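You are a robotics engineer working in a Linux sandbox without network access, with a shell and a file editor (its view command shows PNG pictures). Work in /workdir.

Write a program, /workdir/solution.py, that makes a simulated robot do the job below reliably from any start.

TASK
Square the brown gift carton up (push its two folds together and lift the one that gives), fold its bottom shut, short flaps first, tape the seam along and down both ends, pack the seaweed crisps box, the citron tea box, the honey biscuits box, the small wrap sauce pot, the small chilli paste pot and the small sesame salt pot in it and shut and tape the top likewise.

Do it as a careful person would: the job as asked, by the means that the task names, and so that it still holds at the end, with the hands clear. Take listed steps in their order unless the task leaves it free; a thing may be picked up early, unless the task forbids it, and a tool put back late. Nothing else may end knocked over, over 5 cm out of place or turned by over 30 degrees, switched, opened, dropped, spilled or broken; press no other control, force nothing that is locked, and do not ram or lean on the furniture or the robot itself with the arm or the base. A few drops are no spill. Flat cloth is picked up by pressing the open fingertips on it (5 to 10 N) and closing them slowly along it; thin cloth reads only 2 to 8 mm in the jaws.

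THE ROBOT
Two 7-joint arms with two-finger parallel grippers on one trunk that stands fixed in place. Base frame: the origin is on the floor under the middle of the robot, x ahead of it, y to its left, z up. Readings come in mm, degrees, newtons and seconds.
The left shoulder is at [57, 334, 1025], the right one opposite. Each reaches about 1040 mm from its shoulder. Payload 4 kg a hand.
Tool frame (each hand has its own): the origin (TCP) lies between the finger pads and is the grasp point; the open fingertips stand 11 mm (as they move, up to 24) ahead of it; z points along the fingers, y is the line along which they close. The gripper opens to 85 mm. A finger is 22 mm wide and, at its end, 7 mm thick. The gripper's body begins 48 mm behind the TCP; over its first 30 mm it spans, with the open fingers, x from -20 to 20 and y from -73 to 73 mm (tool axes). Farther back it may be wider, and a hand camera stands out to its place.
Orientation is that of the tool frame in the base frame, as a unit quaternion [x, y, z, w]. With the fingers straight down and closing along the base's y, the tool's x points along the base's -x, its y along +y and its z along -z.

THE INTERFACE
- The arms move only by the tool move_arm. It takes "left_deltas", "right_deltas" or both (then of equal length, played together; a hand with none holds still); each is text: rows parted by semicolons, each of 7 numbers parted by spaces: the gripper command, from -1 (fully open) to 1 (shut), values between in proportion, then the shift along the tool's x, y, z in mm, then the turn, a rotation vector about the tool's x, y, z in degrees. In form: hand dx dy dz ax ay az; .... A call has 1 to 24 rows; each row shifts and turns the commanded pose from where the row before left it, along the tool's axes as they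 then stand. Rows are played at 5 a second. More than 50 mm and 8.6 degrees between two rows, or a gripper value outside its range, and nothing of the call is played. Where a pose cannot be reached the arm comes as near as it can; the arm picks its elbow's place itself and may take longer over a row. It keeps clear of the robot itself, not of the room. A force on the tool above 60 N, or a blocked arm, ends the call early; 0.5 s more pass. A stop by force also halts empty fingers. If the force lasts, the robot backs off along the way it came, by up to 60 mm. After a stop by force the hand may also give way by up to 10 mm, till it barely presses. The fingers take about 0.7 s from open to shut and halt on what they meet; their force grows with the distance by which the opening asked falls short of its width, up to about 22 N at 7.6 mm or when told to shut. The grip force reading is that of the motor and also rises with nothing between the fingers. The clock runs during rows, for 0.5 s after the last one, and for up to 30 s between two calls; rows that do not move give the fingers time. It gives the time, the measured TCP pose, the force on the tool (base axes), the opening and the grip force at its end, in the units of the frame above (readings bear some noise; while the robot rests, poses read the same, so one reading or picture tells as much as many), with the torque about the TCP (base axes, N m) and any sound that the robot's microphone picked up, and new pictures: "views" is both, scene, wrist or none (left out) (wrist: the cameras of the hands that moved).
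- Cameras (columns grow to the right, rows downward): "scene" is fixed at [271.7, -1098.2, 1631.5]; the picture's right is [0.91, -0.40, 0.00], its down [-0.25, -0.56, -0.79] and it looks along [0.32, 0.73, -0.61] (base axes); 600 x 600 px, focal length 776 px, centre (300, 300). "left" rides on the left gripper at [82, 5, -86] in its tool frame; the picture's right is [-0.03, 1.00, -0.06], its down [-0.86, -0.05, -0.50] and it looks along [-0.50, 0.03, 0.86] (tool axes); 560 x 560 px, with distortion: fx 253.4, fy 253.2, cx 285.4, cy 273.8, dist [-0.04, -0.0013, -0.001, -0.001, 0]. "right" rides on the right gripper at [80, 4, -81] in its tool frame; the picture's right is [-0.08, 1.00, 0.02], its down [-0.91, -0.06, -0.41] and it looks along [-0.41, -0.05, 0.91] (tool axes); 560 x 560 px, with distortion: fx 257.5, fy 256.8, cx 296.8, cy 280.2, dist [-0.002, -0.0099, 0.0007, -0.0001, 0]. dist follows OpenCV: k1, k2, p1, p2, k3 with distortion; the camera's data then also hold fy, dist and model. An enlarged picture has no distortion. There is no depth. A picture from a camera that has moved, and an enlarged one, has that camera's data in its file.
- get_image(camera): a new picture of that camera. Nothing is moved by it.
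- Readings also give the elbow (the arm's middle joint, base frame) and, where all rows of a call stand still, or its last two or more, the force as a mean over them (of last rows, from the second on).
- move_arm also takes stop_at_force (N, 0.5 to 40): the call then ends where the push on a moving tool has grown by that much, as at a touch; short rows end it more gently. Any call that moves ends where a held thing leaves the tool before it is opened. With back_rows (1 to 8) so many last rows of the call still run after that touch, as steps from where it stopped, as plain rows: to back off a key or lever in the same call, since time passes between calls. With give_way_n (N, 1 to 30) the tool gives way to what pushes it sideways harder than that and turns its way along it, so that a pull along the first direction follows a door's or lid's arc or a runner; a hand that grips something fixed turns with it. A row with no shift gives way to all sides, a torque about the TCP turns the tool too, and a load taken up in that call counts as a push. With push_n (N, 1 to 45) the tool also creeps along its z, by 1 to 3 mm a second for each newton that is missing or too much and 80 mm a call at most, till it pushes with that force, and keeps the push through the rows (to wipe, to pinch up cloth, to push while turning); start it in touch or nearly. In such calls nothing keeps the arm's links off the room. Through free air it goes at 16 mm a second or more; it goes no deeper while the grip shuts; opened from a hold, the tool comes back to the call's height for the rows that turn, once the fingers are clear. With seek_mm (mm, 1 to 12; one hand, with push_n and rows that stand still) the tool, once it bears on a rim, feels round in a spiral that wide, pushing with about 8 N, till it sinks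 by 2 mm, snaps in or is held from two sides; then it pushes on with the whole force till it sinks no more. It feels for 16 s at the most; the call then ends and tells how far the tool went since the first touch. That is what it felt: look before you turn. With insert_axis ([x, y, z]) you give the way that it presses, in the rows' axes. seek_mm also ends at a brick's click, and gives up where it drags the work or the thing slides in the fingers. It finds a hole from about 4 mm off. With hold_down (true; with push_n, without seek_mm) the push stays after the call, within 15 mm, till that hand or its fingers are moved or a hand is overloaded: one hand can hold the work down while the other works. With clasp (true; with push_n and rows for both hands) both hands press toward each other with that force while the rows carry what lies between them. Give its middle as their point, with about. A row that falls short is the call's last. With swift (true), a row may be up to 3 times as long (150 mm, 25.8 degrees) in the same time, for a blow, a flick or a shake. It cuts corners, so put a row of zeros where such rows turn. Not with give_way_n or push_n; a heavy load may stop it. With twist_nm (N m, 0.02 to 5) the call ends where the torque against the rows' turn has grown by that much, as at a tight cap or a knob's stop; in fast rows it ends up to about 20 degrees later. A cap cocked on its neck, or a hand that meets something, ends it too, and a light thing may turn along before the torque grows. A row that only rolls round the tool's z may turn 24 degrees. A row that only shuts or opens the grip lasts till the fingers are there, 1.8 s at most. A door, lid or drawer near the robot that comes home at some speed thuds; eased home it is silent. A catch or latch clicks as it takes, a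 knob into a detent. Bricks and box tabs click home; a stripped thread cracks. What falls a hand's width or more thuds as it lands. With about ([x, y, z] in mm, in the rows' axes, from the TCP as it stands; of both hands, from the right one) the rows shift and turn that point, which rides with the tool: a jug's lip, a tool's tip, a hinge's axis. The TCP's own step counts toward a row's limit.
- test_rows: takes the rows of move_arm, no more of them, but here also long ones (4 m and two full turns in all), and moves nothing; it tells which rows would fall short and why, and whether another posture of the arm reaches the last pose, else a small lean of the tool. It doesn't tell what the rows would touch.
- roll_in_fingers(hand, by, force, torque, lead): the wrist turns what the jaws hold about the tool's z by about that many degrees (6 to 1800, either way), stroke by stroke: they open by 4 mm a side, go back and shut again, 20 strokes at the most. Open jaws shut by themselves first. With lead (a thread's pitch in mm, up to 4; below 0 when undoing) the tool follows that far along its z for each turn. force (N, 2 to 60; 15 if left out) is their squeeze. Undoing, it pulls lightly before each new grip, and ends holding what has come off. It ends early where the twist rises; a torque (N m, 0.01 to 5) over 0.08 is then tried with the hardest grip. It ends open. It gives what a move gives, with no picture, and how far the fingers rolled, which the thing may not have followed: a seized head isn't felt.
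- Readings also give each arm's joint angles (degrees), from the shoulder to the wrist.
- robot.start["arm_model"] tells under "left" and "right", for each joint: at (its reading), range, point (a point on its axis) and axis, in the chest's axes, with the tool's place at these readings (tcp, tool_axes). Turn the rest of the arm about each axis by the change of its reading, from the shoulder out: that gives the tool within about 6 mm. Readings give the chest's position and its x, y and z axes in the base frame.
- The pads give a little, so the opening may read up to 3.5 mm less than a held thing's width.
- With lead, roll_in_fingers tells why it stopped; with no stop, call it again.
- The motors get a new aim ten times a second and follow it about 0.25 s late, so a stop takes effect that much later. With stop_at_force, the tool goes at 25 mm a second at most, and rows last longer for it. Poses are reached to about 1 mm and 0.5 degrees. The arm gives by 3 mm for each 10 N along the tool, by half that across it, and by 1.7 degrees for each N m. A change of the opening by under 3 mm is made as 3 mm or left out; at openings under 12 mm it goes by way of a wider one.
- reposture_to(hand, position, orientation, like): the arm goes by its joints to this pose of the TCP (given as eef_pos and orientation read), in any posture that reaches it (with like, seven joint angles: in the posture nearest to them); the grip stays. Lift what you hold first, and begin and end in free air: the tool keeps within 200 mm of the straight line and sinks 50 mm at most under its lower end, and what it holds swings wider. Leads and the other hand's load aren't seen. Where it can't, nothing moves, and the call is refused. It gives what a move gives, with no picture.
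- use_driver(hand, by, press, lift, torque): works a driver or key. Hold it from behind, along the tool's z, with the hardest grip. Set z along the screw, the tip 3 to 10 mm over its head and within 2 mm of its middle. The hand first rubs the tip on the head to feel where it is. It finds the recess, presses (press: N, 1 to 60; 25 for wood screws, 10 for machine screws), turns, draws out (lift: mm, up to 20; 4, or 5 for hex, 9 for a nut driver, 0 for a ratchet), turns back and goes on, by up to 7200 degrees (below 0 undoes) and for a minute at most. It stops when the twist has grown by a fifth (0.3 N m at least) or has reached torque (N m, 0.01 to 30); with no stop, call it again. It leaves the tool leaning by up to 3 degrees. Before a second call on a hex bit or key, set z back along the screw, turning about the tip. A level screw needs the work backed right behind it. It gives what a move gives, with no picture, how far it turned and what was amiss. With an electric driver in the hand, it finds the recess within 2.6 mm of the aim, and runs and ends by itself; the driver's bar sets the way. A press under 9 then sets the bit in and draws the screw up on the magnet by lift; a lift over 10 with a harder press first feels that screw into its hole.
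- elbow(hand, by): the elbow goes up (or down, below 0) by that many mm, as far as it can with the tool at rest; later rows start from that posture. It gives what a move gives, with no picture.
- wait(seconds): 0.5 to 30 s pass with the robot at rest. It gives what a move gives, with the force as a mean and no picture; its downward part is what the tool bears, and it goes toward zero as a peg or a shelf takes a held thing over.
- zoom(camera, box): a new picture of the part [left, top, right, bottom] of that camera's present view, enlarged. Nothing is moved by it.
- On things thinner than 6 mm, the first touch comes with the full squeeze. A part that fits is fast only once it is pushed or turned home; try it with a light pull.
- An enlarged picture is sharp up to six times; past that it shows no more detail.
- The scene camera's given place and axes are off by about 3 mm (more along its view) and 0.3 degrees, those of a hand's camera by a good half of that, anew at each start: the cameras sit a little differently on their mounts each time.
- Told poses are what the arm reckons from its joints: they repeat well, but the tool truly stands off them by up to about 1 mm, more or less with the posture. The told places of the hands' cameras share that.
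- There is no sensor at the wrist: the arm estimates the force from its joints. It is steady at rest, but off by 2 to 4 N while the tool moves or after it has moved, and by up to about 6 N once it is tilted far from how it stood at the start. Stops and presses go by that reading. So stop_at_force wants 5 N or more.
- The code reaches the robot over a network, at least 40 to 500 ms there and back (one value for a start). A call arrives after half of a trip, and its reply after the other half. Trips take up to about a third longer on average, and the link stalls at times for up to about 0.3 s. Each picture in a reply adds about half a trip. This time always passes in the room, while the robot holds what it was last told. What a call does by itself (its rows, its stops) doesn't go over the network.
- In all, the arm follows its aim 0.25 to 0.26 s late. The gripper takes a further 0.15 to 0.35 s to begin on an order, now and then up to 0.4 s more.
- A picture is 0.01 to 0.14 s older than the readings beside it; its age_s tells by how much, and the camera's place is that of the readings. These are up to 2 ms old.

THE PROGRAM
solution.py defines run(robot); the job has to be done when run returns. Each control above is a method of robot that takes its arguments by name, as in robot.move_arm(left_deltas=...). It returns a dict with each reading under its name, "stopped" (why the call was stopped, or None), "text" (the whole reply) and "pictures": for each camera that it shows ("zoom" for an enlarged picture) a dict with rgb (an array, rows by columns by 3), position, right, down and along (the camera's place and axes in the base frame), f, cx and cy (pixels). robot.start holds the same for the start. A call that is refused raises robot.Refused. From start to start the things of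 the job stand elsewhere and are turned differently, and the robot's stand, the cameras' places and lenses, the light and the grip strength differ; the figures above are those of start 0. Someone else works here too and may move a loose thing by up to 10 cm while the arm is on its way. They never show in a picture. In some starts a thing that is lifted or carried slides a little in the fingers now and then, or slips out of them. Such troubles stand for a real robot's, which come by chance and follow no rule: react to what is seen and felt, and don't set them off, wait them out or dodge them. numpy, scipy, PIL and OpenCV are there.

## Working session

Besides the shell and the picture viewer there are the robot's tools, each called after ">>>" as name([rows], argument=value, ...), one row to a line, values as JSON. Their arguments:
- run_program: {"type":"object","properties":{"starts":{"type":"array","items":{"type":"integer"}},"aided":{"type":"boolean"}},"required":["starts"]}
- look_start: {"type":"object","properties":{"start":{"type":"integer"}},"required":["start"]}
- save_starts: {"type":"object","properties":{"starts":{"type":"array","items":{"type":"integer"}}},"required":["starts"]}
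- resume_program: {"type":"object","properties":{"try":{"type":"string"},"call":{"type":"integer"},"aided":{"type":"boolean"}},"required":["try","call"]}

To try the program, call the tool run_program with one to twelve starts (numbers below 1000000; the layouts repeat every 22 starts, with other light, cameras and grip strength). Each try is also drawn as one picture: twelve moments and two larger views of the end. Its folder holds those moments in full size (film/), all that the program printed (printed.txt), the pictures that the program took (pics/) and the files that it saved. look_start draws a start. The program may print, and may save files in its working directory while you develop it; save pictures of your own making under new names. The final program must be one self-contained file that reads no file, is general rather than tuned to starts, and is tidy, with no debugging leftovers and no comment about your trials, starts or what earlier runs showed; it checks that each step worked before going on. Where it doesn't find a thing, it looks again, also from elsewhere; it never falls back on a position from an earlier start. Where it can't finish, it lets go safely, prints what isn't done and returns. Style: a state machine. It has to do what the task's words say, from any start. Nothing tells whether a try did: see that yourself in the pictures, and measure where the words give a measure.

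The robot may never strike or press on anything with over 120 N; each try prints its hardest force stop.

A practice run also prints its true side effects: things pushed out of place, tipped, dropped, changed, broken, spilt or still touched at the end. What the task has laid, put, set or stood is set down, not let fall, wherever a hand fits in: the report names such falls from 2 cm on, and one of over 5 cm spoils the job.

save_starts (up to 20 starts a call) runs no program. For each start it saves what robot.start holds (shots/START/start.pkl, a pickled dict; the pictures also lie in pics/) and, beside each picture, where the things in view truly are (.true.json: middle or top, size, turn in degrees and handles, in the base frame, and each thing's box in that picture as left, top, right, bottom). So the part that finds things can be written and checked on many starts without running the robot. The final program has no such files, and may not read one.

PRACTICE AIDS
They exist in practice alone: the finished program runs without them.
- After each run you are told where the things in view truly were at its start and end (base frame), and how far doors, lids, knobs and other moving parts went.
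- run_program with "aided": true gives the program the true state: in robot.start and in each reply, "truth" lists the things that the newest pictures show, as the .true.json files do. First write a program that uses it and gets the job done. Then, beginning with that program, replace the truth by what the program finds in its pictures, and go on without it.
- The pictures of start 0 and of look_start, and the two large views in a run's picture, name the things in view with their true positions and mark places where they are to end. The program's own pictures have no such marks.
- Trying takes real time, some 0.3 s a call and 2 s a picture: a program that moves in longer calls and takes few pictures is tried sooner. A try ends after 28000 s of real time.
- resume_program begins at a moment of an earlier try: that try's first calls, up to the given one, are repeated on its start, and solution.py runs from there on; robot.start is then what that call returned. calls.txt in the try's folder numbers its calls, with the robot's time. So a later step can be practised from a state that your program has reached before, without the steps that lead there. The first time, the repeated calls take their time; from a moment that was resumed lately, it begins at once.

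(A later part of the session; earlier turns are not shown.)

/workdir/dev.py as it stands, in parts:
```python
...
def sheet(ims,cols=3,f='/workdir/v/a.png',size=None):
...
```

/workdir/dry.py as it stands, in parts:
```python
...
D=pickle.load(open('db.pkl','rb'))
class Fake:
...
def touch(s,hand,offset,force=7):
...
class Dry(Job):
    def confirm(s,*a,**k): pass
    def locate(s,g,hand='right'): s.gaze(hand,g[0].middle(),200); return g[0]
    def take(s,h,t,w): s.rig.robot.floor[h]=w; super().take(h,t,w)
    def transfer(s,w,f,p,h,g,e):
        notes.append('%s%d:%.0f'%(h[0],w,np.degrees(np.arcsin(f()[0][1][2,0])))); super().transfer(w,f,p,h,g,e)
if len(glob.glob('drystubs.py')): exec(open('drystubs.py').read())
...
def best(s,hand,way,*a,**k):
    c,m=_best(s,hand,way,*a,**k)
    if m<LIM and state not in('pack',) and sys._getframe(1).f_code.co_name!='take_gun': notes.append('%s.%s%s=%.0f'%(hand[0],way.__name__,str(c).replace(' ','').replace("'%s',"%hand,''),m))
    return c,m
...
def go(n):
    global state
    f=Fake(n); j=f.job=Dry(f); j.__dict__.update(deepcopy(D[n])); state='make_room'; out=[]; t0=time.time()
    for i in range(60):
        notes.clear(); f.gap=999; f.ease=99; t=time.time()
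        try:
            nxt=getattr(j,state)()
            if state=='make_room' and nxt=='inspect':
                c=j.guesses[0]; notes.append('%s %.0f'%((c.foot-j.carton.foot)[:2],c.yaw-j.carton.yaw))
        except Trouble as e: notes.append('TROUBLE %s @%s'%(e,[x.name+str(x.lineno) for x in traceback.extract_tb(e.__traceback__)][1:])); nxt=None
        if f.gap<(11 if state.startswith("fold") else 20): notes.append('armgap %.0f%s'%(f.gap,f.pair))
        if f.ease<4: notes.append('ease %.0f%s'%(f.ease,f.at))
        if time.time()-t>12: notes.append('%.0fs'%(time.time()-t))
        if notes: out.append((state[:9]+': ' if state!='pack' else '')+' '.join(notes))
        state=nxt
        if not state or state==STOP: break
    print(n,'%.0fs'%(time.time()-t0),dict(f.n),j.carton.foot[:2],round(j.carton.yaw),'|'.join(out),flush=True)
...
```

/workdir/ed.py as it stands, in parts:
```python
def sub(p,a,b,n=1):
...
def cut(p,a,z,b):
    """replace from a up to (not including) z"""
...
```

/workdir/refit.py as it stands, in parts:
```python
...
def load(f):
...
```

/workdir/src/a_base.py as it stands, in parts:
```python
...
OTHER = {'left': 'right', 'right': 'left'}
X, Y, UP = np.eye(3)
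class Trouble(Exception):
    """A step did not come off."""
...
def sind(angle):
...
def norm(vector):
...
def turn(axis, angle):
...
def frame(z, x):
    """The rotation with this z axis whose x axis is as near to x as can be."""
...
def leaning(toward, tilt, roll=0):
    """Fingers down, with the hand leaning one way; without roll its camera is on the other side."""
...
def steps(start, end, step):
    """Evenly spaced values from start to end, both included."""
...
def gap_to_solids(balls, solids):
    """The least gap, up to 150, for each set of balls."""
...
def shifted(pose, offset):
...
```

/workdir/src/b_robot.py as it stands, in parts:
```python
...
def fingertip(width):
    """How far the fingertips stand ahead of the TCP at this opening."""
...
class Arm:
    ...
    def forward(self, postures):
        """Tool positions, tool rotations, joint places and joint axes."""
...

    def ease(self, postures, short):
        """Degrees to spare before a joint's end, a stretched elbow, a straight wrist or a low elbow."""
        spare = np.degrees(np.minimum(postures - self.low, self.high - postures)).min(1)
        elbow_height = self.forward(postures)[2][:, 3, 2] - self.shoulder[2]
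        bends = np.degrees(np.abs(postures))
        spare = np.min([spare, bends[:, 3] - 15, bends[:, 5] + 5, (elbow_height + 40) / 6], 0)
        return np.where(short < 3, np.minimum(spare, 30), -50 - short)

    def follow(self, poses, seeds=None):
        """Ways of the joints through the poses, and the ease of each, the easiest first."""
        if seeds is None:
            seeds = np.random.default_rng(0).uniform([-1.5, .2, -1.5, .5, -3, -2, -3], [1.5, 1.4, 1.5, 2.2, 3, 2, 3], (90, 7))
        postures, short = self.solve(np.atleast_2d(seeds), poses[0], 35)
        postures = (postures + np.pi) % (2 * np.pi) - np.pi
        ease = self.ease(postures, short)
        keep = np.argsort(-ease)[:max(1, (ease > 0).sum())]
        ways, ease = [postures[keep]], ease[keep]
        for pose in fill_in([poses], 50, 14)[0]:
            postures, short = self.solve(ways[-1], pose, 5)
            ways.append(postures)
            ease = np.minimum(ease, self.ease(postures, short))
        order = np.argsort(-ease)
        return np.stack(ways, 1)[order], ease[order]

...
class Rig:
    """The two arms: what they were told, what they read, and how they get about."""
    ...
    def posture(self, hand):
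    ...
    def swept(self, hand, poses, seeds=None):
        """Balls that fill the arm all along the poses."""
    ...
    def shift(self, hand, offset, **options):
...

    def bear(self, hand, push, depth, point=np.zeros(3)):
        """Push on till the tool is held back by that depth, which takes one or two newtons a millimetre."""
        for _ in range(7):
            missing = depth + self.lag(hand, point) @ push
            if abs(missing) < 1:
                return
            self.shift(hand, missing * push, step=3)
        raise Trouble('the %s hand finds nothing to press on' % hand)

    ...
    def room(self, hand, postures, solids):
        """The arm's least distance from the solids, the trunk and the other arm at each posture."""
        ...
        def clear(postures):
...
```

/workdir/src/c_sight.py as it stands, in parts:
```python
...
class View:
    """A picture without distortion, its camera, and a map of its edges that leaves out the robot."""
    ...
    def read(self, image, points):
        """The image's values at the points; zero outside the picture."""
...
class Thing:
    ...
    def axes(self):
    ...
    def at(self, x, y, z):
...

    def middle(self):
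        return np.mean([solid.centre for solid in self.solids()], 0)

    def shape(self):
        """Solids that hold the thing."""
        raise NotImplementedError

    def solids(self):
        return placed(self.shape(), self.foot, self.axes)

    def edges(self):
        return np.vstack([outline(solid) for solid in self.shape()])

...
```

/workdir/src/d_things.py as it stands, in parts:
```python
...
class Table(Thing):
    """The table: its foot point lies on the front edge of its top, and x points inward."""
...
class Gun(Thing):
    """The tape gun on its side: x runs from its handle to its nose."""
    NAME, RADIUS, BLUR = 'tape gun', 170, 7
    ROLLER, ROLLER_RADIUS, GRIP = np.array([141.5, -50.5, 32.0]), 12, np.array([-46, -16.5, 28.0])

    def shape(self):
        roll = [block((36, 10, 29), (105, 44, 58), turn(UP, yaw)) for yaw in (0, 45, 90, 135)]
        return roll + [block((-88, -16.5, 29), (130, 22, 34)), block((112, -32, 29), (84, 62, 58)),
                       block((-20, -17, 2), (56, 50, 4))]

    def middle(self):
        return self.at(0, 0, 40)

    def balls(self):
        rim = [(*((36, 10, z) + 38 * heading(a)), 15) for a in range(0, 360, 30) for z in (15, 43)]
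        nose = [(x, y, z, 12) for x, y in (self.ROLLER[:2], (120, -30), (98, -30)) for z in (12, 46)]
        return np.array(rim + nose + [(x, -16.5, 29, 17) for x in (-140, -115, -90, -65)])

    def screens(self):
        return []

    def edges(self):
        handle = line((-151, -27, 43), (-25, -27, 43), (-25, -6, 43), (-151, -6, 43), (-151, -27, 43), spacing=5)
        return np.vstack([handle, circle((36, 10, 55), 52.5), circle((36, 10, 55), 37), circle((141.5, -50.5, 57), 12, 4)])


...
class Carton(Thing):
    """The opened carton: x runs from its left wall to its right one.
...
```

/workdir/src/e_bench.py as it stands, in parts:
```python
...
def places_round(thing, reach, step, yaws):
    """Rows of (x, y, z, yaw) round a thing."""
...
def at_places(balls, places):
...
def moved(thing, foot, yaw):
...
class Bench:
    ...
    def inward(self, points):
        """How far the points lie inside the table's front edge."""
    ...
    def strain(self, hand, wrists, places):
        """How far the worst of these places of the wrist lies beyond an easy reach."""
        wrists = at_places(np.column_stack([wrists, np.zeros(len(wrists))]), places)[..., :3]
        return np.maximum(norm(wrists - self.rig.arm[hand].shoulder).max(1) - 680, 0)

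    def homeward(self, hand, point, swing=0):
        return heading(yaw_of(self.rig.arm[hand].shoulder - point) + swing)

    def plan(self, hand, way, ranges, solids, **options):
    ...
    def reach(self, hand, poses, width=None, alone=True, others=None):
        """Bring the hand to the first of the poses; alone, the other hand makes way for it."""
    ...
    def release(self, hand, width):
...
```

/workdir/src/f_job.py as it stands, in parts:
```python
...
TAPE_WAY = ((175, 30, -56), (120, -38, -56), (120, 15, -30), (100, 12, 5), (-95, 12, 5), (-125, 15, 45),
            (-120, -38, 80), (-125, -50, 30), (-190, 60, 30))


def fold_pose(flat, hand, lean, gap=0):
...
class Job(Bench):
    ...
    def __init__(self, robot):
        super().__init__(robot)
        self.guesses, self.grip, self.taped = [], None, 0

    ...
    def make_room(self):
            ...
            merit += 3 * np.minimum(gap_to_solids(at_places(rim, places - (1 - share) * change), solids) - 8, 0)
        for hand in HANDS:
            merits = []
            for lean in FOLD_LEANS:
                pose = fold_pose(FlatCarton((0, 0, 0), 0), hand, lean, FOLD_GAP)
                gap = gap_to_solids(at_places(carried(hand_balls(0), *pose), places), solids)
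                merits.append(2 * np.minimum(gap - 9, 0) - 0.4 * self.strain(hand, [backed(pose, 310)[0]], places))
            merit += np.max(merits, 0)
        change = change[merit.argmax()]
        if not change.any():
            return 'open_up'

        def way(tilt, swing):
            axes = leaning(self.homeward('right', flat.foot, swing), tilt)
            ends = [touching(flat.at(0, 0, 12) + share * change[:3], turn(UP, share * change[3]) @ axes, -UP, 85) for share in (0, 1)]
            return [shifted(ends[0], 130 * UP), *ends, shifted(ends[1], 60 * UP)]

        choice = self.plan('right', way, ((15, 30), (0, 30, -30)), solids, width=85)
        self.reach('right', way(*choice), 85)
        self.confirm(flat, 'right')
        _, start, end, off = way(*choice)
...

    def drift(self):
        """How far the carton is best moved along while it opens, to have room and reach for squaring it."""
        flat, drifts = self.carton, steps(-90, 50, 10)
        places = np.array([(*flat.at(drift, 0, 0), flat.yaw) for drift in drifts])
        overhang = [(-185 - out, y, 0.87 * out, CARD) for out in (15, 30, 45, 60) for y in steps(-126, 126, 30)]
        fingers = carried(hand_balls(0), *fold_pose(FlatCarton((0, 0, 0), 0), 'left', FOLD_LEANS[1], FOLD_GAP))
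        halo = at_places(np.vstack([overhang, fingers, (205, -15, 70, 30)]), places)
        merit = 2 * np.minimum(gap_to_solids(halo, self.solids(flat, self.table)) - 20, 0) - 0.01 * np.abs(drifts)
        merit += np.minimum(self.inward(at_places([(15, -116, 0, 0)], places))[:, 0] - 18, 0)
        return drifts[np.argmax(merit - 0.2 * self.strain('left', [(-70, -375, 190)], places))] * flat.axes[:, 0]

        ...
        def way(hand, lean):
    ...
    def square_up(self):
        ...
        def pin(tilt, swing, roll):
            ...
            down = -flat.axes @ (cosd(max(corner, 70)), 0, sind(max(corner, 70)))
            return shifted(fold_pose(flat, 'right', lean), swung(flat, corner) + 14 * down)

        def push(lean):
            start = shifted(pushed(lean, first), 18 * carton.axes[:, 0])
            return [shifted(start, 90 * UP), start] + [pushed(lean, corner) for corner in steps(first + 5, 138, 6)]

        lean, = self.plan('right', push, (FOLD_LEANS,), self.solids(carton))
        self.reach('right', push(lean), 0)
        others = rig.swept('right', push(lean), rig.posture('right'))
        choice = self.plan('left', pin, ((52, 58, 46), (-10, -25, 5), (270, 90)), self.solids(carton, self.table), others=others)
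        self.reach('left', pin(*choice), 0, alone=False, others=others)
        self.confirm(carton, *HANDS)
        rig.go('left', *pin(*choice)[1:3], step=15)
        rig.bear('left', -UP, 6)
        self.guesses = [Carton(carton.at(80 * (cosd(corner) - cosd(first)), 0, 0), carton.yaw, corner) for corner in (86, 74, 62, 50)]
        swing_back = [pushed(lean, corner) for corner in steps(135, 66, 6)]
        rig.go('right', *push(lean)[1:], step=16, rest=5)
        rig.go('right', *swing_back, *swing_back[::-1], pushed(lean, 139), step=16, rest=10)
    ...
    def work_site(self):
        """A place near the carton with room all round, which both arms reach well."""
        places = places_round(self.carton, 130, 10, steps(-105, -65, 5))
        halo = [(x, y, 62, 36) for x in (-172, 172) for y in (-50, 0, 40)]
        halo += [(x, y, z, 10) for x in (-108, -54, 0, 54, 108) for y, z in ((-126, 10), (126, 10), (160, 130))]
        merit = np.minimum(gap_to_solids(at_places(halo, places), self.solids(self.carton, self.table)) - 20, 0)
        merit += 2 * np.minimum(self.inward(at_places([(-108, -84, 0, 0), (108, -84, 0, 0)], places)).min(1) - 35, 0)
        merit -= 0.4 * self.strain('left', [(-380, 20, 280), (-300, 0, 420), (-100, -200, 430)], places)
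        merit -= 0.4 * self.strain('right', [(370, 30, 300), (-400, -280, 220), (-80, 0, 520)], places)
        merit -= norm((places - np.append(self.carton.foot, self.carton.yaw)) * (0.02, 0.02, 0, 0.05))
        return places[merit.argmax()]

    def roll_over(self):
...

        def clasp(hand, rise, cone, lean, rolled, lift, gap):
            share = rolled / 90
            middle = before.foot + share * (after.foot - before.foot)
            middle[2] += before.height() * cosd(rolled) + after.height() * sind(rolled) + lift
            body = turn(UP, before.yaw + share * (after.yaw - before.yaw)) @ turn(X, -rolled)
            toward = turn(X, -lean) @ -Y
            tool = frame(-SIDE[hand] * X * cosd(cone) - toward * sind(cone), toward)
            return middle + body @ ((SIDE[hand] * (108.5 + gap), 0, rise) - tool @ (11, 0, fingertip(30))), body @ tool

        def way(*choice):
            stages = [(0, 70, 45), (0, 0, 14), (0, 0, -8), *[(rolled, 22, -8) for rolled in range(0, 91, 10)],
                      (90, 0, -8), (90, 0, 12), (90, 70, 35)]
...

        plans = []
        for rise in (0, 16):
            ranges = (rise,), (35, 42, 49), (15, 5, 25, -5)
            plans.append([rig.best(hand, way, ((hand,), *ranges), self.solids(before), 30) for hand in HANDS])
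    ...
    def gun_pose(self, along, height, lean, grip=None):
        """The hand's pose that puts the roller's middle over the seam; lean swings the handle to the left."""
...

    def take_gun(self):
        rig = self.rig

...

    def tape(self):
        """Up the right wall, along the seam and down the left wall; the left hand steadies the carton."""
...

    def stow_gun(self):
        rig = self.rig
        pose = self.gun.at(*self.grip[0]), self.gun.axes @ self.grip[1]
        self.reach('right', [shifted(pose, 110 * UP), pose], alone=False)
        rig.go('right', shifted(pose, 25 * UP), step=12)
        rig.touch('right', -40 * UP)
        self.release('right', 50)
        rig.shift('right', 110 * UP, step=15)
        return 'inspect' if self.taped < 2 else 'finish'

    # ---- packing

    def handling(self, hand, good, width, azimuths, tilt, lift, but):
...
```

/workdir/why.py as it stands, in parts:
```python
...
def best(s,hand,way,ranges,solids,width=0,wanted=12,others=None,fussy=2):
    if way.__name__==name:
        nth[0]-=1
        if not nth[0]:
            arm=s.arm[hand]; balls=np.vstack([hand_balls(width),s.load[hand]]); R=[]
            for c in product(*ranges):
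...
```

```bash
cd /workdir && cat > /tmp/e.py <<'EOF'
from ed import *
cut('f','    def take_gun(self):','    def tape(self):','''    def grasp_gun(self, grip):
        self.reach('right', self.gun.way_down(grip), 50, alone=False)
        self.confirm(self.gun, 'right')
        self.rig.creep('right', self.gun.way_down(grip)[1])
        self.take('right', self.gun, 22)
        self.grip = grip

    def take_gun(self):
        rig = self.rig

        def picking(*choice):
            return self.gun.way_down(Gun.grip(*choice))

        def taping(*choice):
            return [self.gun_pose(*stage, Gun.grip(*choice)) for stage in TAPE_WAY]

        def merit(choice):
            ranges, solids = list(zip(choice)), self.solids(self.gun, self.table)
            return rig.best('right', picking, ranges, solids, 50)[1] / 2 + rig.best('right', taping, ranges, solids, 22)[1] - abs(choice[0] - 25) / 4

        self.grasp_gun(Gun.grip(*max(product((25, 35, 15), ROLLS), key=merit)))
        rig.shift('right', 130 * UP, step=10)
        return 'tape'

''')
sub('f','''(-190, 60, 30))
''','''(-190, 60, 30))
ROLLS = 180, 0
''')
cut('f','    def stow_gun(self):','    # ---- packing','''    def stow_gun(self):
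        rig, home = self.rig, self.gun_home or self.gun
        above, down = home.way_down(self.grip)
        self.reach('right', [above, down], alone=False)
        rig.go('right', shifted(down, 25 * UP), step=12)
        rig.touch('right', -40 * UP)
        self.release('right', 50)
        self.gun, self.gun_home = home, None
        rig.go('right', above, step=15)
        return 'inspect' if self.taped < 2 else 'finish'

''')
sub('d','''    def middle(self):
        return self.at(0, 0, 40)
''','''    def middle(self):
        return self.at(0, 0, 40)

    @staticmethod
    def grip(tilt, roll):
        """The pose of a hand on the handle, in the gun's own frame."""
        return np.array([-46, -16.5, 36]), leaning(-X, tilt, roll)

    def way_down(self, grip):
        pose = self.at(*grip[0]), self.axes @ grip[1]
        return [shifted(pose, 130 * UP), pose]
''')
sub('d',"ROLLER, ROLLER_RADIUS, GRIP = np.array([141.5, -50.5, 32.0]), 12, np.array([-46, -16.5, 28.0])","ROLLER, ROLLER_RADIUS = np.array([141.5, -50.5, 32.0]), 12")
sub('b','''    def bear(self''','''    def creep(self, hand, pose):
        """Go to the pose, but stop short at anything that is in the way."""
        if self.go(hand, pose, step=5, stop_at_force=9):
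            raise Trouble('the %s hand met something on its way' % hand)

    def bear(self''')
sub('f',"self.guesses, self.grip, self.taped = [], None, 0","self.guesses, self.grip, self.gun_home, self.taped = [], None, None, 0")
sub('f','''        change = change[merit.argmax()]
''','''        change = change[merit.argmax()]
        self.note = merit.max()
        if merit.max() < -25 and not self.gun_home:
            return 'draw_gun_aside'
''')
sub('f','''    def drift(self):''','''    def draw_gun_aside(self):
        """Slide the tape gun a little away from the carton; it goes back to its place after the taping."""
        rig, flat, grip = self.rig, self.carton, Gun.grip(20, 0)
        self.grasp_gun(grip)
        home = self.gun
        aside = moved(home, home.foot + 35 * flat.axes[:, 0], home.yaw + np.clip(flat.yaw + 90 - home.yaw, -20, 20))
        above, down = aside.way_down(grip)
        rig.go('right', down, step=4, twist=2)
        self.release('right', 50)
        self.gun, self.gun_home = aside, home
        rig.go('right', above, step=15)
        return 'inspect'

    def drift(self):''')
sub('f',"        merit += 2 * np.minimum(self.inward(at_places([(-108, -84","""        merit += np.minimum(gap_to_solids(at_places(halo[6:], places), (self.gun_home or self.gun).solids()) - 20, 0)
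        merit += 2 * np.minimum(self.inward(at_places([(-108, -84""")
sub('dry.py',"if state=='make_room' and nxt=='inspect':","if state=='make_room': notes.append('m%.0f'%j.note)\n            if state=='make_room' and nxt=='inspect':")
sub('dry.py',"co_name!='take_gun'","co_name!='merit'")
EOF
./py /tmp/e.py; cat > fmap.py <<'EOF'
from dry import *
import dry,dev
M=[]
_b=dry._best
def best(s,hand,way,*a,**k):
    c,m=_b(s,hand,way,*a,**k)
    if way.__name__ not in('picking','taping'): M.append((m,way.__name__))
    return c,m
Rig.best=best
def one(a):
    fl,x,y,yaw,rolls=a; dev.ROLLS=rolls
    f=Fake(11); j=f.job=Dry(f); j.table=Table((x-170,0,735),0); j.gun=Gun((x+40,y-340,735),-5); j.carton=Carton((x,y,735),yaw,90,False,fl); M.clear()
    try:
        for st in('fold_short_flaps','fold_long_flaps','take_gun'): getattr(j,st)()
        f.ease=99; j.tape()
    except Trouble as e: return '   X'+(M[-1][1][:3] if 'room' in str(e) else 'way')
    m=min(M); return '%3d%s%3d'%(m[0],m[1][0],f.ease)
if __name__=='__main__':
    from multiprocessing import Pool
    P=Pool(2); YS=(-100,-200,-300,-370)
    for rolls in eval(sys.argv[1]):
      for fl in(False,True):
        print('rolls',rolls,'floored',fl,'yaw -105 | -90 | -75; y',YS)
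        for x in(680,630,580):
            print(x,'|'.join(' '.join(P.map(one,[(fl,x,y,yaw,rolls) for y in YS],1)) for yaw in(-105,-90,-75)),flush=True)
EOF
time python3 fmap.py "[(0,),(180,)]"
```

```text
rolls (0,) floored False yaw -105 | -90 | -75; y (-100, -200, -300, -370)
680    Xpin    Xpin    Xpin    Xpin| -2h  8   0c 10 -19s  8    Xcom| -2c  8  -2c  5  -6s  6 -28s  5
630    Xway    Xway    Xcom    Xpin|  0c  3   0c  8   0c-17    Xste| -1s 12   0c  6  -7s  6 -10s  5
580    Xway    Xway  -2c-60 -18s  5|  0c  9   0c-94   0s  6  -2s-20|  0p-15   0c-19   0c  5  -2s-64
rolls (0,) floored True yaw -105 | -90 | -75; y (-100, -200, -300, -370)
680    Xpin    Xpin    Xpin    Xpin| -2p  4  -3p  6    Xste    Xste|  0c  6   0c  6  -2s-26 -32s  5
630    Xway    Xway    Xcom    Xpin|  0c  3   0c  6  -2p  5    Xste|  0c  7   0c  6  -4s  5 -23s  5
580    Xway    Xway -10p  5 -16p-17|  0c  4   0c  5   0c-21  -6s  5| -2p  9   0c  5   0c  6 -15s  5
rolls (180,) floored False yaw -105 | -90 | -75; y (-100, -200, -300, -370)
680    Xpin    Xpin    Xpin    Xpin| -2h 17   0c 13  -6s 15    Xcom| -2c 27  -2c  5  -2c 17  -6s 10
630    Xway    Xway    Xcom    Xpin|  0c  4   0c 19  -2s 20  -6s 20|  0c 17   0c 19  -1s 15  -3s  9
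580    Xway    Xway  -2c-58    Xste|  0c  9   0c 14  -2s 13  -6s 14|  0p 18   0c 15   0c 10  -2s-63
rolls (180,) floored True yaw -105 | -90 | -75; y (-100, -200, -300, -370)
680    Xpin    Xpin    Xpin    Xpin| -2p  8  -3p 16  -8p 21 -22s  8|  0c 18   0c 23  -2s 18 -10s  8
630    Xway    Xway    Xcom    Xpin|  0c  6   0c 13  -2p 13  -6s 13|  0c 20   0c 15   0c 10  -2s  4
580    Xway    Xway -10p  5    Xste|  0c  3   0c 13  -3s 13  -7s 13| -2p 11   0c 16   0c 12 -15s  5
real	2m3.853s
user	3m52.040s
sys	0m1.546s
```

```bash
cd /workdir && cat > /tmp/e.py <<'EOF'
from ed import *
sub('why.py',"if way.__name__==name:","if name in(way.__name__,dry.state):")
EOF
./py /tmp/e.py; python3 why.py 11 roll_over 5 | head -2;  python3 why.py 11 roll_over 7 | head -2; python3 why.py 15 roll_over 5 | head -2; python3 why.py 15 roll_over 6 | head -2; python3 why.py 10 roll_over 1 | head -2;python3 why.py 10 roll_over 5 | head -2
```

```text
('left', 0, 42, -5) st-61 ease27/27 solid22 27 step6/34 ball[ -7. 57.5 -71.5 8. ] 
('left', 0, 35, 5) st-37 ease26/26 solid21 30 step6/34 ball[ -7. 57.5 -71.5 8. ] 
('left', 0, 49, 5) st-14 ease15/15 solid5 12 step6/33 ball[ -7. 57.5 -71.5 8. ] 
('left', 0, 42, 5) st-26 ease22/22 solid4 10 step6/32 ball[ -7. 57.5 -71.5 8. ] 
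('left', 0, 35, 25) st-111 ease23/23 solid18 48 step6/34 ball[ -7. 57.5 -71.5 8. ] 
('left', 0, 35, 15) st-140 ease21/21 solid19 36 step6/34 ball[ -7. 57.5 -71.5 8. ] 
('right', 0, 42, -5) st-50 ease23/23 solid11 22 step8/34 ball[ 45. -20. -156. 28.] 
('right', 0, 49, -5) st-60 ease26/26 solid11 22 step6/34 ball[ 0. -35. -85. 20.] 
('left', 0, 49, 15) st-11 ease14/14 solid17 1 step6/38 ball[ -7. 57.5 -71.5 8. ] 
('left', 0, 35, 25) st-13 ease15/15 solid18 0 step6/38 ball[ -7. 57.5 -71.5 8. ] 
('left', 0, 42, 5) st-66 ease30/30 solid17 45 step6/34 ball[ -7. 57.5 -71.5 8. ] 
('left', 0, 35, 5) st-73 ease30/30 solid17 39 step6/34 ball[ -7. 57.5 -71.5 8. ] 
```

```bash
cd /workdir && cat > /tmp/e.py <<'EOF'
from ed import *
sub('f',"self.reach('right', push(lean), 0)","self.reach('right', push(lean), 0, others=rig.swept('left', pin(52, -25, 270)))")
sub('f',"(-10, -25, 5), (270, 90))","(-10, -25, 5, -40), (270, 90))")
sub('f',"fingers, (205, -15, 70, 30)]","fingers, (205, -15, 70, 30), (-275, -50, 35, 5)]")
cut('f',"        places = places_round(self.carton, 130","        merit -= norm((places - np.append(self.carton.foot","""        places = places_round(self.carton, 130, 10, steps(-90, -70, 5))
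        hands = [(172 * s, y, 62, 36) for s in (-1, 1) for y in (-50, 0, 40)] + [(195 * s, -50, 25, 8) for s in (-1, 1)]
        body = [(x, y, z, 10) for x in steps(-108, 108, 54) for y, z in ((-126, 10), (0, 10), (126, 10), (160, 130))]
        solids = self.solids(self.carton, self.table, self.gun) + (self.gun_home or self.gun).solids()
        merit = 1.5 * np.minimum(gap_to_solids(at_places(hands + body, places), solids) - 18, 0)
        merit += 2 * np.minimum(self.inward(at_places([(-108, -84, 0, 0), (108, -84, 0, 0)], places)).min(1) - 35, 0)
        merit -= 0.4 * self.strain('left', [(-390, 17, 230), (-300, 0, 420), (-100, -200, 430)], places)
        merit -= 0.4 * self.strain('right', [(370, 30, 300), (-400, -280, 220), (-80, 0, 520), (0, -280, 410)], places)
""")
cut('e','''        """How far the worst of these''',"    def homeward",'''        """How far the worst of these places of the wrist lies outside an easy reach."""
        wrists = at_places(np.column_stack([wrists, np.zeros(len(wrists))]), places)[..., :3]
        distance = norm(wrists - self.rig.arm[hand].shoulder)
        return np.abs(distance - np.clip(distance, 330, 680)).max(1)

''')
sub('f',"ROLLS = 180, 0\n",""); sub('f',"(25, 35, 15), ROLLS)","(25, 35, 15), (180, 0))")
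sub('dry.py','11 if state.startswith("fold")','(3 if "short" in state else 11) if state.startswith("fold")')
sub('dry.py',"        notes.append('%s%d:%.0f'%(h[0],w,np.degrees(np.arcsin(f()[0][1][2,0])))); super()","        super()")
EOF
./py /tmp/e.py; python3 dry.py
```

```text
0 16s {'move': 231, 'repo': 114} [ 655.6 -245.6] -90 make_room: m-6
1 20s {'move': 216, 'repo': 102} [ 593.5 -343.2] -90 make_room: m-32|make_room: m-7 [ 10. -20.] 5|make_room: m0
2 14s {'move': 222, 'repo': 112} [ 647.1 -270.5] -90 make_room: m0
3 15s {'move': 205, 'repo': 103} [ 588.8 -369.5] -90 make_room: m-5
4 17s {'repo': 110, 'move': 217} [ 663.2 -225.1] -90 make_room: m-8 [0. 0.] 25|make_room: m0
5 16s {'move': 223, 'repo': 114} [ 663.6 -153.7] -85 make_room: m0
7 8s {'repo': 26, 'move': 57} [ 643.  -347.9] -90 make_room: m-7 [-10.   0.] -10|make_room: m0|take_gun: TROUBLE the right hand finds no free way to its work @['take_gun378', 'grasp_gun359', 'reach60', 'approach276']
6 16s {'move': 223, 'repo': 117} [ 634.  -249.7] -90 make_room: m-6
8 19s {'repo': 110, 'move': 225} [ 661.4 -205.4] -90 make_room: m-7 [-20.   0.] -10|make_room: m0
9 16s {'move': 222, 'repo': 120} [ 660.7 -208.3] -90 make_room: m0
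10 19s {'repo': 112, 'move': 225} [ 640.1 -198.3] -90 make_room: m-8 [  0. -30.] 10|make_room: m0
11 19s {'repo': 111, 'move': 217} [ 658.4 -314.2] -90 make_room: m-7 [10.  0.] 10|make_room: m0|roll_over: r.way(0,49,5)=-30 r.way(16,35,-5)=-78
12 14s {'move': 214, 'repo': 107} [ 639.1 -249.7] -90 make_room: m-5
13 19s {'repo': 114, 'move': 224} [650.5 -70.1] -80 make_room: m-7 [  0. -10.] -10|make_room: m0
14 19s {'repo': 111, 'move': 225} [ 652.1 -220.5] -90 make_room: m-7 [10. 10.] 0|make_room: m0
15 20s {'repo': 113, 'move': 225} [ 658.9 -121.5] -80 make_room: m-24 [80.  0.] 0|make_room: m-15|tape: ease -13('r', [93, 105, 110, 63, -37, 51, 7], 415)|roll_over: r.way(0,35,5)=-64 r.way(16,49,5)=-22
16 17s {'repo': 107, 'move': 208} [ 633.9 -268.2] -90 make_room: m-9 [10. 30.] 30|make_room: m0
17 20s {'move': 223, 'repo': 120} [ 633.8 -378.4] -90 make_room: m-2|roll_over: r.way(16,49,-5)=-23|roll_over: r.wayNone=-inf r.way(16,49,-5)=-42
18 16s {'move': 214, 'repo': 110} [ 629.9 -114.6] -85 make_room: m-2
19 18s {'repo': 107, 'move': 216} [ 637.9 -255.9] -90 make_room: m-7 [0. 0.] 10|make_room: m0
20 17s {'repo': 114, 'move': 216} [ 625.8 -328.6] -90 make_room: m-8 [0. 0.] 25|make_room: m0
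21 17s {'repo': 112, 'move': 217} [ 627.6 -303.3] -90 make_room: m-7 [-20.   0.] -5|make_room: m0
```

```bash
cd /workdir && cat > /tmp/t.py <<'EOF'
from dry import *
import dry
_t=Rig.travel; _a=Rig.approach
def app(s,hand,poses,solids,others=None):
    if len(poses)==len(TAPE_WAY) and dry.state=='tape':
        _a(s,hand,poses,solids,others); w,e=s.arm[hand].follow(poses,s.posture(hand)); print(e[0],np.degrees(w[0,::5]).astype(int).tolist()); return
    try: _a(s,hand,poses,solids,others)
    except Trouble:
        w,e=s.arm[hand].follow(poses); print(np.degrees(s.posture(hand)),e[:3],np.degrees(w[:3,0]),s.room(hand,np.array([s.posture(hand),w[0,0]]),solids)); raise
Rig.approach=app
dry.STOP='stow_gun'; go(15); go(7)
EOF
./py /tmp/t.py; for k in 6 8; do python3 why.py 17 roll_over $k | head -2; done;  python3 why.py 17 roll_over 10 | head -2; python3 why.py 11 roll_over 6 | head -2
```

```text
17.494388870406215 [[-5, 53, 52, 97, -118, 97, 69], [22, 39, 67, 111, -115, 77, 85], [82, 39, 89, 114, -115, 29, 90], [82, 39, 42, 89, -115, -35, 107], [82, 73, 36, 62, -117, -61, 133], [82, 40, 41, 88, -115, -33, 102]]
15 10s {'repo': 34, 'move': 84} [ 658.9 -121.5] -80 make_room: m-24 [80.  0.] 0|make_room: m-15|tape: ease -13('r', [93, 105, 110, 63, -37, 51, 7], 415)
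[-7.7 23.9  0.5 89.4 -5.5 42.1 11.4] [-67.6] [[-44.6  74.2  45.6   8.1 110.3 -99.4  87.3]] [67.7 89.1]
7 8s {'repo': 26, 'move': 57} [ 643.  -347.9] -90 make_room: m-7 [-10.   0.] -10|make_room: m0|take_gun: TROUBLE the right hand finds no free way to its work @['take_gun378', 'grasp_gun359', 'reach60', 'app7', 'approach276']
('right', 0, 49, -5) st-25 ease16/16 solid11 23 step6/34 ball[ 0. 0. -230. 47.] 
('right', 0, 42, -5) st-10 ease10/10 solid11 19 step6/35 ball[ 0. 0. -230. 47.] 
('right', 16, 49, -5) st-12 ease12/12 solid11 38 step6/34 ball[ 0. 0. -230. 47.] 
('right', 16, 49, 5) st23 ease-99/-99 solid11 65 step6/36 ball[ 0. 0. -190. 47.] 
('right', 0, 49, -5) st-30 ease17/17 solid11 -12 step6/32 ball[ 0. 0. -230. 47.] 
('right', 0, 42, -5) st-13 ease10/10 solid11 -24 step6/33 ball[ 0. 0. -230. 47.] 
('right', 0, 49, -5) st-40 ease21/21 solid11 20 step6/34 ball[ 0. 0. -190. 47.] 
('right', 0, 42, -5) st-27 ease17/17 solid11 21 step7/35 ball[ 0. 0. -190. 47.] 
```

```bash
cd /workdir && cat > /tmp/e.py <<'EOF'
from ed import *
sub('b',"def ease(self, postures, short):","def ease(self, postures, short, flipped=False):")
sub('b',"a straight wrist or a low elbow","a locked wrist or a low elbow")
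sub('b',"        spare = np.min([spare, bends[:, 3] - 15, bends[:, 5] + 5,","        wrist = np.hypot(np.where(flipped, 0, bends[:, 5]), 0.25 * (bends[:, 4] - 90))\n        spare = np.min([spare, bends[:, 3] - 15, wrist + 3,")
sub('b',"self.ease(postures, short))\n        order","self.ease(postures, short, postures[:, 5] * ways[-2][:, 5] < 0))\n        order")
sub('f',"def clasp(hand, rise, cone, lean, rolled, lift, gap):\n            share = rolled / 90","def clasp(hand, rise, stance, lean, rolled, lift, gap):\n            share, (cone, facing) = rolled / 90, stance")
sub('f',"toward * sind(cone), toward)","toward * sind(cone), facing * toward)")
sub('f',"tool @ (11, 0, fingertip(30))","tool @ (11 * facing, 0, fingertip(30))")
sub('f',"ranges = (rise,), (35, 42, 49), (15, 5, 25, -5)","ranges = (rise,), ((35, 1), (42, 1), (48, 1), (48, -1), (55, -1)), (15, 5, 25, -5)")
EOF
./py /tmp/e.py; cat > /tmp/t.py <<'EOF'
from dry import *
import dry
_b=Rig.best
def best(s,hand,way,r,*a,**k):
    c,m=_b(s,hand,way,r,*a,**k)
    if way.__name__ in('picking','taping'): print(way.__name__[0],r[0][0],r[1][0],'%.0f st%.0f'%(m,max(map(s.arm[hand].stretch,way(r[0][0],r[1][0])))),end=', ')
    return c,m
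Rig.best=best
dry.STOP='stow_gun'; go(7); print(D[7]['gun'].foot,D[7]['gun'].yaw,D[7]['gun'].score)
EOF
./py /tmp/t.py; python3 dry.py 11 15 17 13
```

```text
p 25 180 -inf st21, t 25 180 0 st-167, p 25 0 -inf st21, t 25 0 -0 st-167, p 35 180 -inf st15, t 35 180 0 st-117, p 35 0 -inf st15, t 35 0 -5 st-117, p 15 180 -inf st28, t 15 180 -2 st-215, p 15 0 -inf st28, t 15 0 -8 st-215, 7 8s {'repo': 25, 'move': 57} [ 643.  -347.9] -90 make_room: m-7 [-10.   0.] -10|make_room: m0|take_gun: r.pickingNone=-inf r.pickingNone=-inf r.pickingNone=-inf r.pickingNone=-inf r.pickingNone=-inf r.pickingNone=-inf TROUBLE the right hand finds no free way to its work @['take_gun378', 'grasp_gun359', 'reach60', 'approach277']
[ 682.7 -739.3  741. ] 41.42099249032106 0.5619635055566488
11 18s {'repo': 106, 'move': 217} [ 658.4 -314.2] -90 make_room: m-7 [10.  0.] 10|make_room: m0|roll_over: r.way(0,(48,1),5)=-32 r.way(16,(55,-1),5)=-22|tape: l.steady(20,-20,45,-20,0)=-22 armgap 16[-4, -5, 413]
15 19s {'repo': 114, 'move': 225} [ 658.9 -121.5] -80 make_room: m-24 [80.  0.] 0|make_room: m-15|roll_over: r.way(0,(35,1),5)=-64 r.way(16,(55,-1),5)=-21
13 19s {'repo': 114, 'move': 224} [650.5 -70.1] -80 make_room: m-7 [  0. -10.] -10|make_room: m0
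17 20s {'move': 209, 'repo': 109} [ 633.8 -378.4] -90 make_room: m-2|roll_over: r.way(0,(55,-1),5)=-21|tape: l.steadyNone=-inf TROUBLE the left hand has no room or reach for its work @['tape411', 'plan50']
```

```bash
cd /workdir && cat > /tmp/e.py <<'EOF'
from ed import *
sub('d','''    def way_down(self, grip):
        pose = self.at(*grip[0]), self.axes @ grip[1]
        return [shifted(pose, 130 * UP), pose]''','''    def way_down(self, grip, cant):
        """The way to that pose; for more reach, the hand may cant sideways a little."""
        pose = self.at(*grip[0]), self.axes @ turn(X, cant) @ grip[1]
        return [shifted(pose, 110 * UP), pose]''')
cut('f','    def grasp_gun(self, grip):','    def take_gun','''    def grasp_gun(self, grip):
        choice = self.plan('right', self.gun.way_down, ((grip,), CANTS), self.solids(self.gun, self.table), width=50, fussy=6)
        self.reach('right', self.gun.way_down(*choice), 50, alone=False)
        self.confirm(self.gun, 'right')
        self.rig.creep('right', self.gun.way_down(*choice)[1])
        self.take('right', self.gun, 22)
        self.grip, self.cant = choice

''')
cut('f','''        def picking(*choice):''','''        self.grasp_gun(Gun.grip(*max''','''        def taping(grip):
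            return [self.gun_pose(*stage, grip) for stage in TAPE_WAY]

        def merit(choice):
            grips, solids = (Gun.grip(*choice),), self.solids(self.gun, self.table)
            picking = rig.best('right', self.gun.way_down, (grips, CANTS), solids, 50, fussy=6)[1]
            return picking / 2 + rig.best('right', taping, (grips,), solids, 22)[1] - abs(choice[0] - 25) / 4

''')
sub('f',"rig.shift('right', 130 * UP, step=10)","rig.shift('right', 110 * UP, step=10)")
sub('f',"home.way_down(self.grip)","home.way_down(self.grip, self.cant)")
sub('f',"aside.way_down(grip)","aside.way_down(grip, self.cant)")
sub('f',"self.guesses, self.grip, self.gun_home, self.taped = [], None, None, 0","self.grip = self.cant = self.gun_home = None\n        self.guesses, self.taped = [], 0")
sub('f','''(-190, 60, 30))
''','''(-190, 60, 30))
CANTS = 0, -10, 10
''')
sub('why.py',"arm=s.arm[hand]; balls","print(np.degrees(s.posture(OTHER[hand])),s.arm[OTHER[hand]].forward(s.posture(OTHER[hand]))[2][0,[3,5]].ravel()); arm=s.arm[hand]; balls")
EOF
./py /tmp/e.py; python3 why.py 17 steady 2 | head -4 & python3 dry.py 7 1; wait
```

```text
7 25s {'repo': 111, 'move': 215} [ 643.  -347.9] -90 make_room: m-7 [-10.   0.] -10|make_room: m0
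1 30s {'move': 213, 'repo': 101} [ 593.5 -343.2] -90 make_room: m-32|make_room: m-7 [ 10. -20.] 5|make_room: m0
[ 49.   65.8  -8.3  85.1 -86.5 -90.1 111.4] [ 315.5  -44.4 1198.   376.1  103.5  927.3]
(-15, -20, 45, -20, 0) st-43 ease30/4 solid0 98 step5/6 ball[-7.5 18.5 20.2 3.5] other 26 step5 ball[ 0. 0. -150. 47.] r15
(-15, -50, 55, -20, 180) st-104 ease30/3 solid0 86 step5/6 ball[ 85. 0. -101. 22.] other 33 step5 ball[ 45. 20. -156. 28.] r15
(-15, -50, 55, -20, 0) st-104 ease30/2 solid0 98 step5/6 ball[-7.5 18.5 20.2 3.5] other 34 step5 ball[ 0. 0. -150. 47.] r15
```

```bash
cd /workdir && ls runs/03[78]*/v_* ; cat > /tmp/t.py <<'EOF'
from dev import *
f=sorted(glob.glob('runs/037*/v_*locate.pkl'))[0]
raws,things,before,T=pickle.load(open(f,'rb')); V=[View(*r) for r in raws]; C=things[0]
for v in V:
    for name,pts in [('top%d'%u,[(u+d,0) for d in(-12,-4,4,12)]) for u in(-84,-42,0,42,84)]+[('end%d'%s,[(108.5*s,-d) for d in z]) for s in(-1,1) for z in((6,10,14),(25,29,33))]:
        def col(vs): return np.median(np.log(v.read(v.rgb,np.array([C.top(u,y,z) for u,z in pts for y in vs]))+5),0)
        print(name,(100*(col((-16,-10,10,16))-col((-55,-40,40,55)))).round().astype(int),end=' ')
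    print()
sheet([v.rgb.astype(np.uint8) for v in V],2,size=420)
EOF
./py /tmp/t.py
```

```text
runs/037_start19/v_157_confirm.pkl
runs/037_start19/v_247_locate.pkl
runs/038_start19/v_248_confirm.pkl
runs/038_start19/v_258_locate.pkl
runs/038_start19/v_265_confirm.pkl
runs/038_start19/v_276_locate.pkl
runs/038_start19/v_283_confirm.pkl
top-84 [   4  -17 -114] top-42 [   2  -20 -123] top0 [   5  -17 -109] top42 [   3  -19 -108] top84 [  6 -14 -92] end-1 [   7  -17 -113] end-1 [   3  -17 -104] end1 [  2 -21 -82] end1 [  7  -6 -67] 
```

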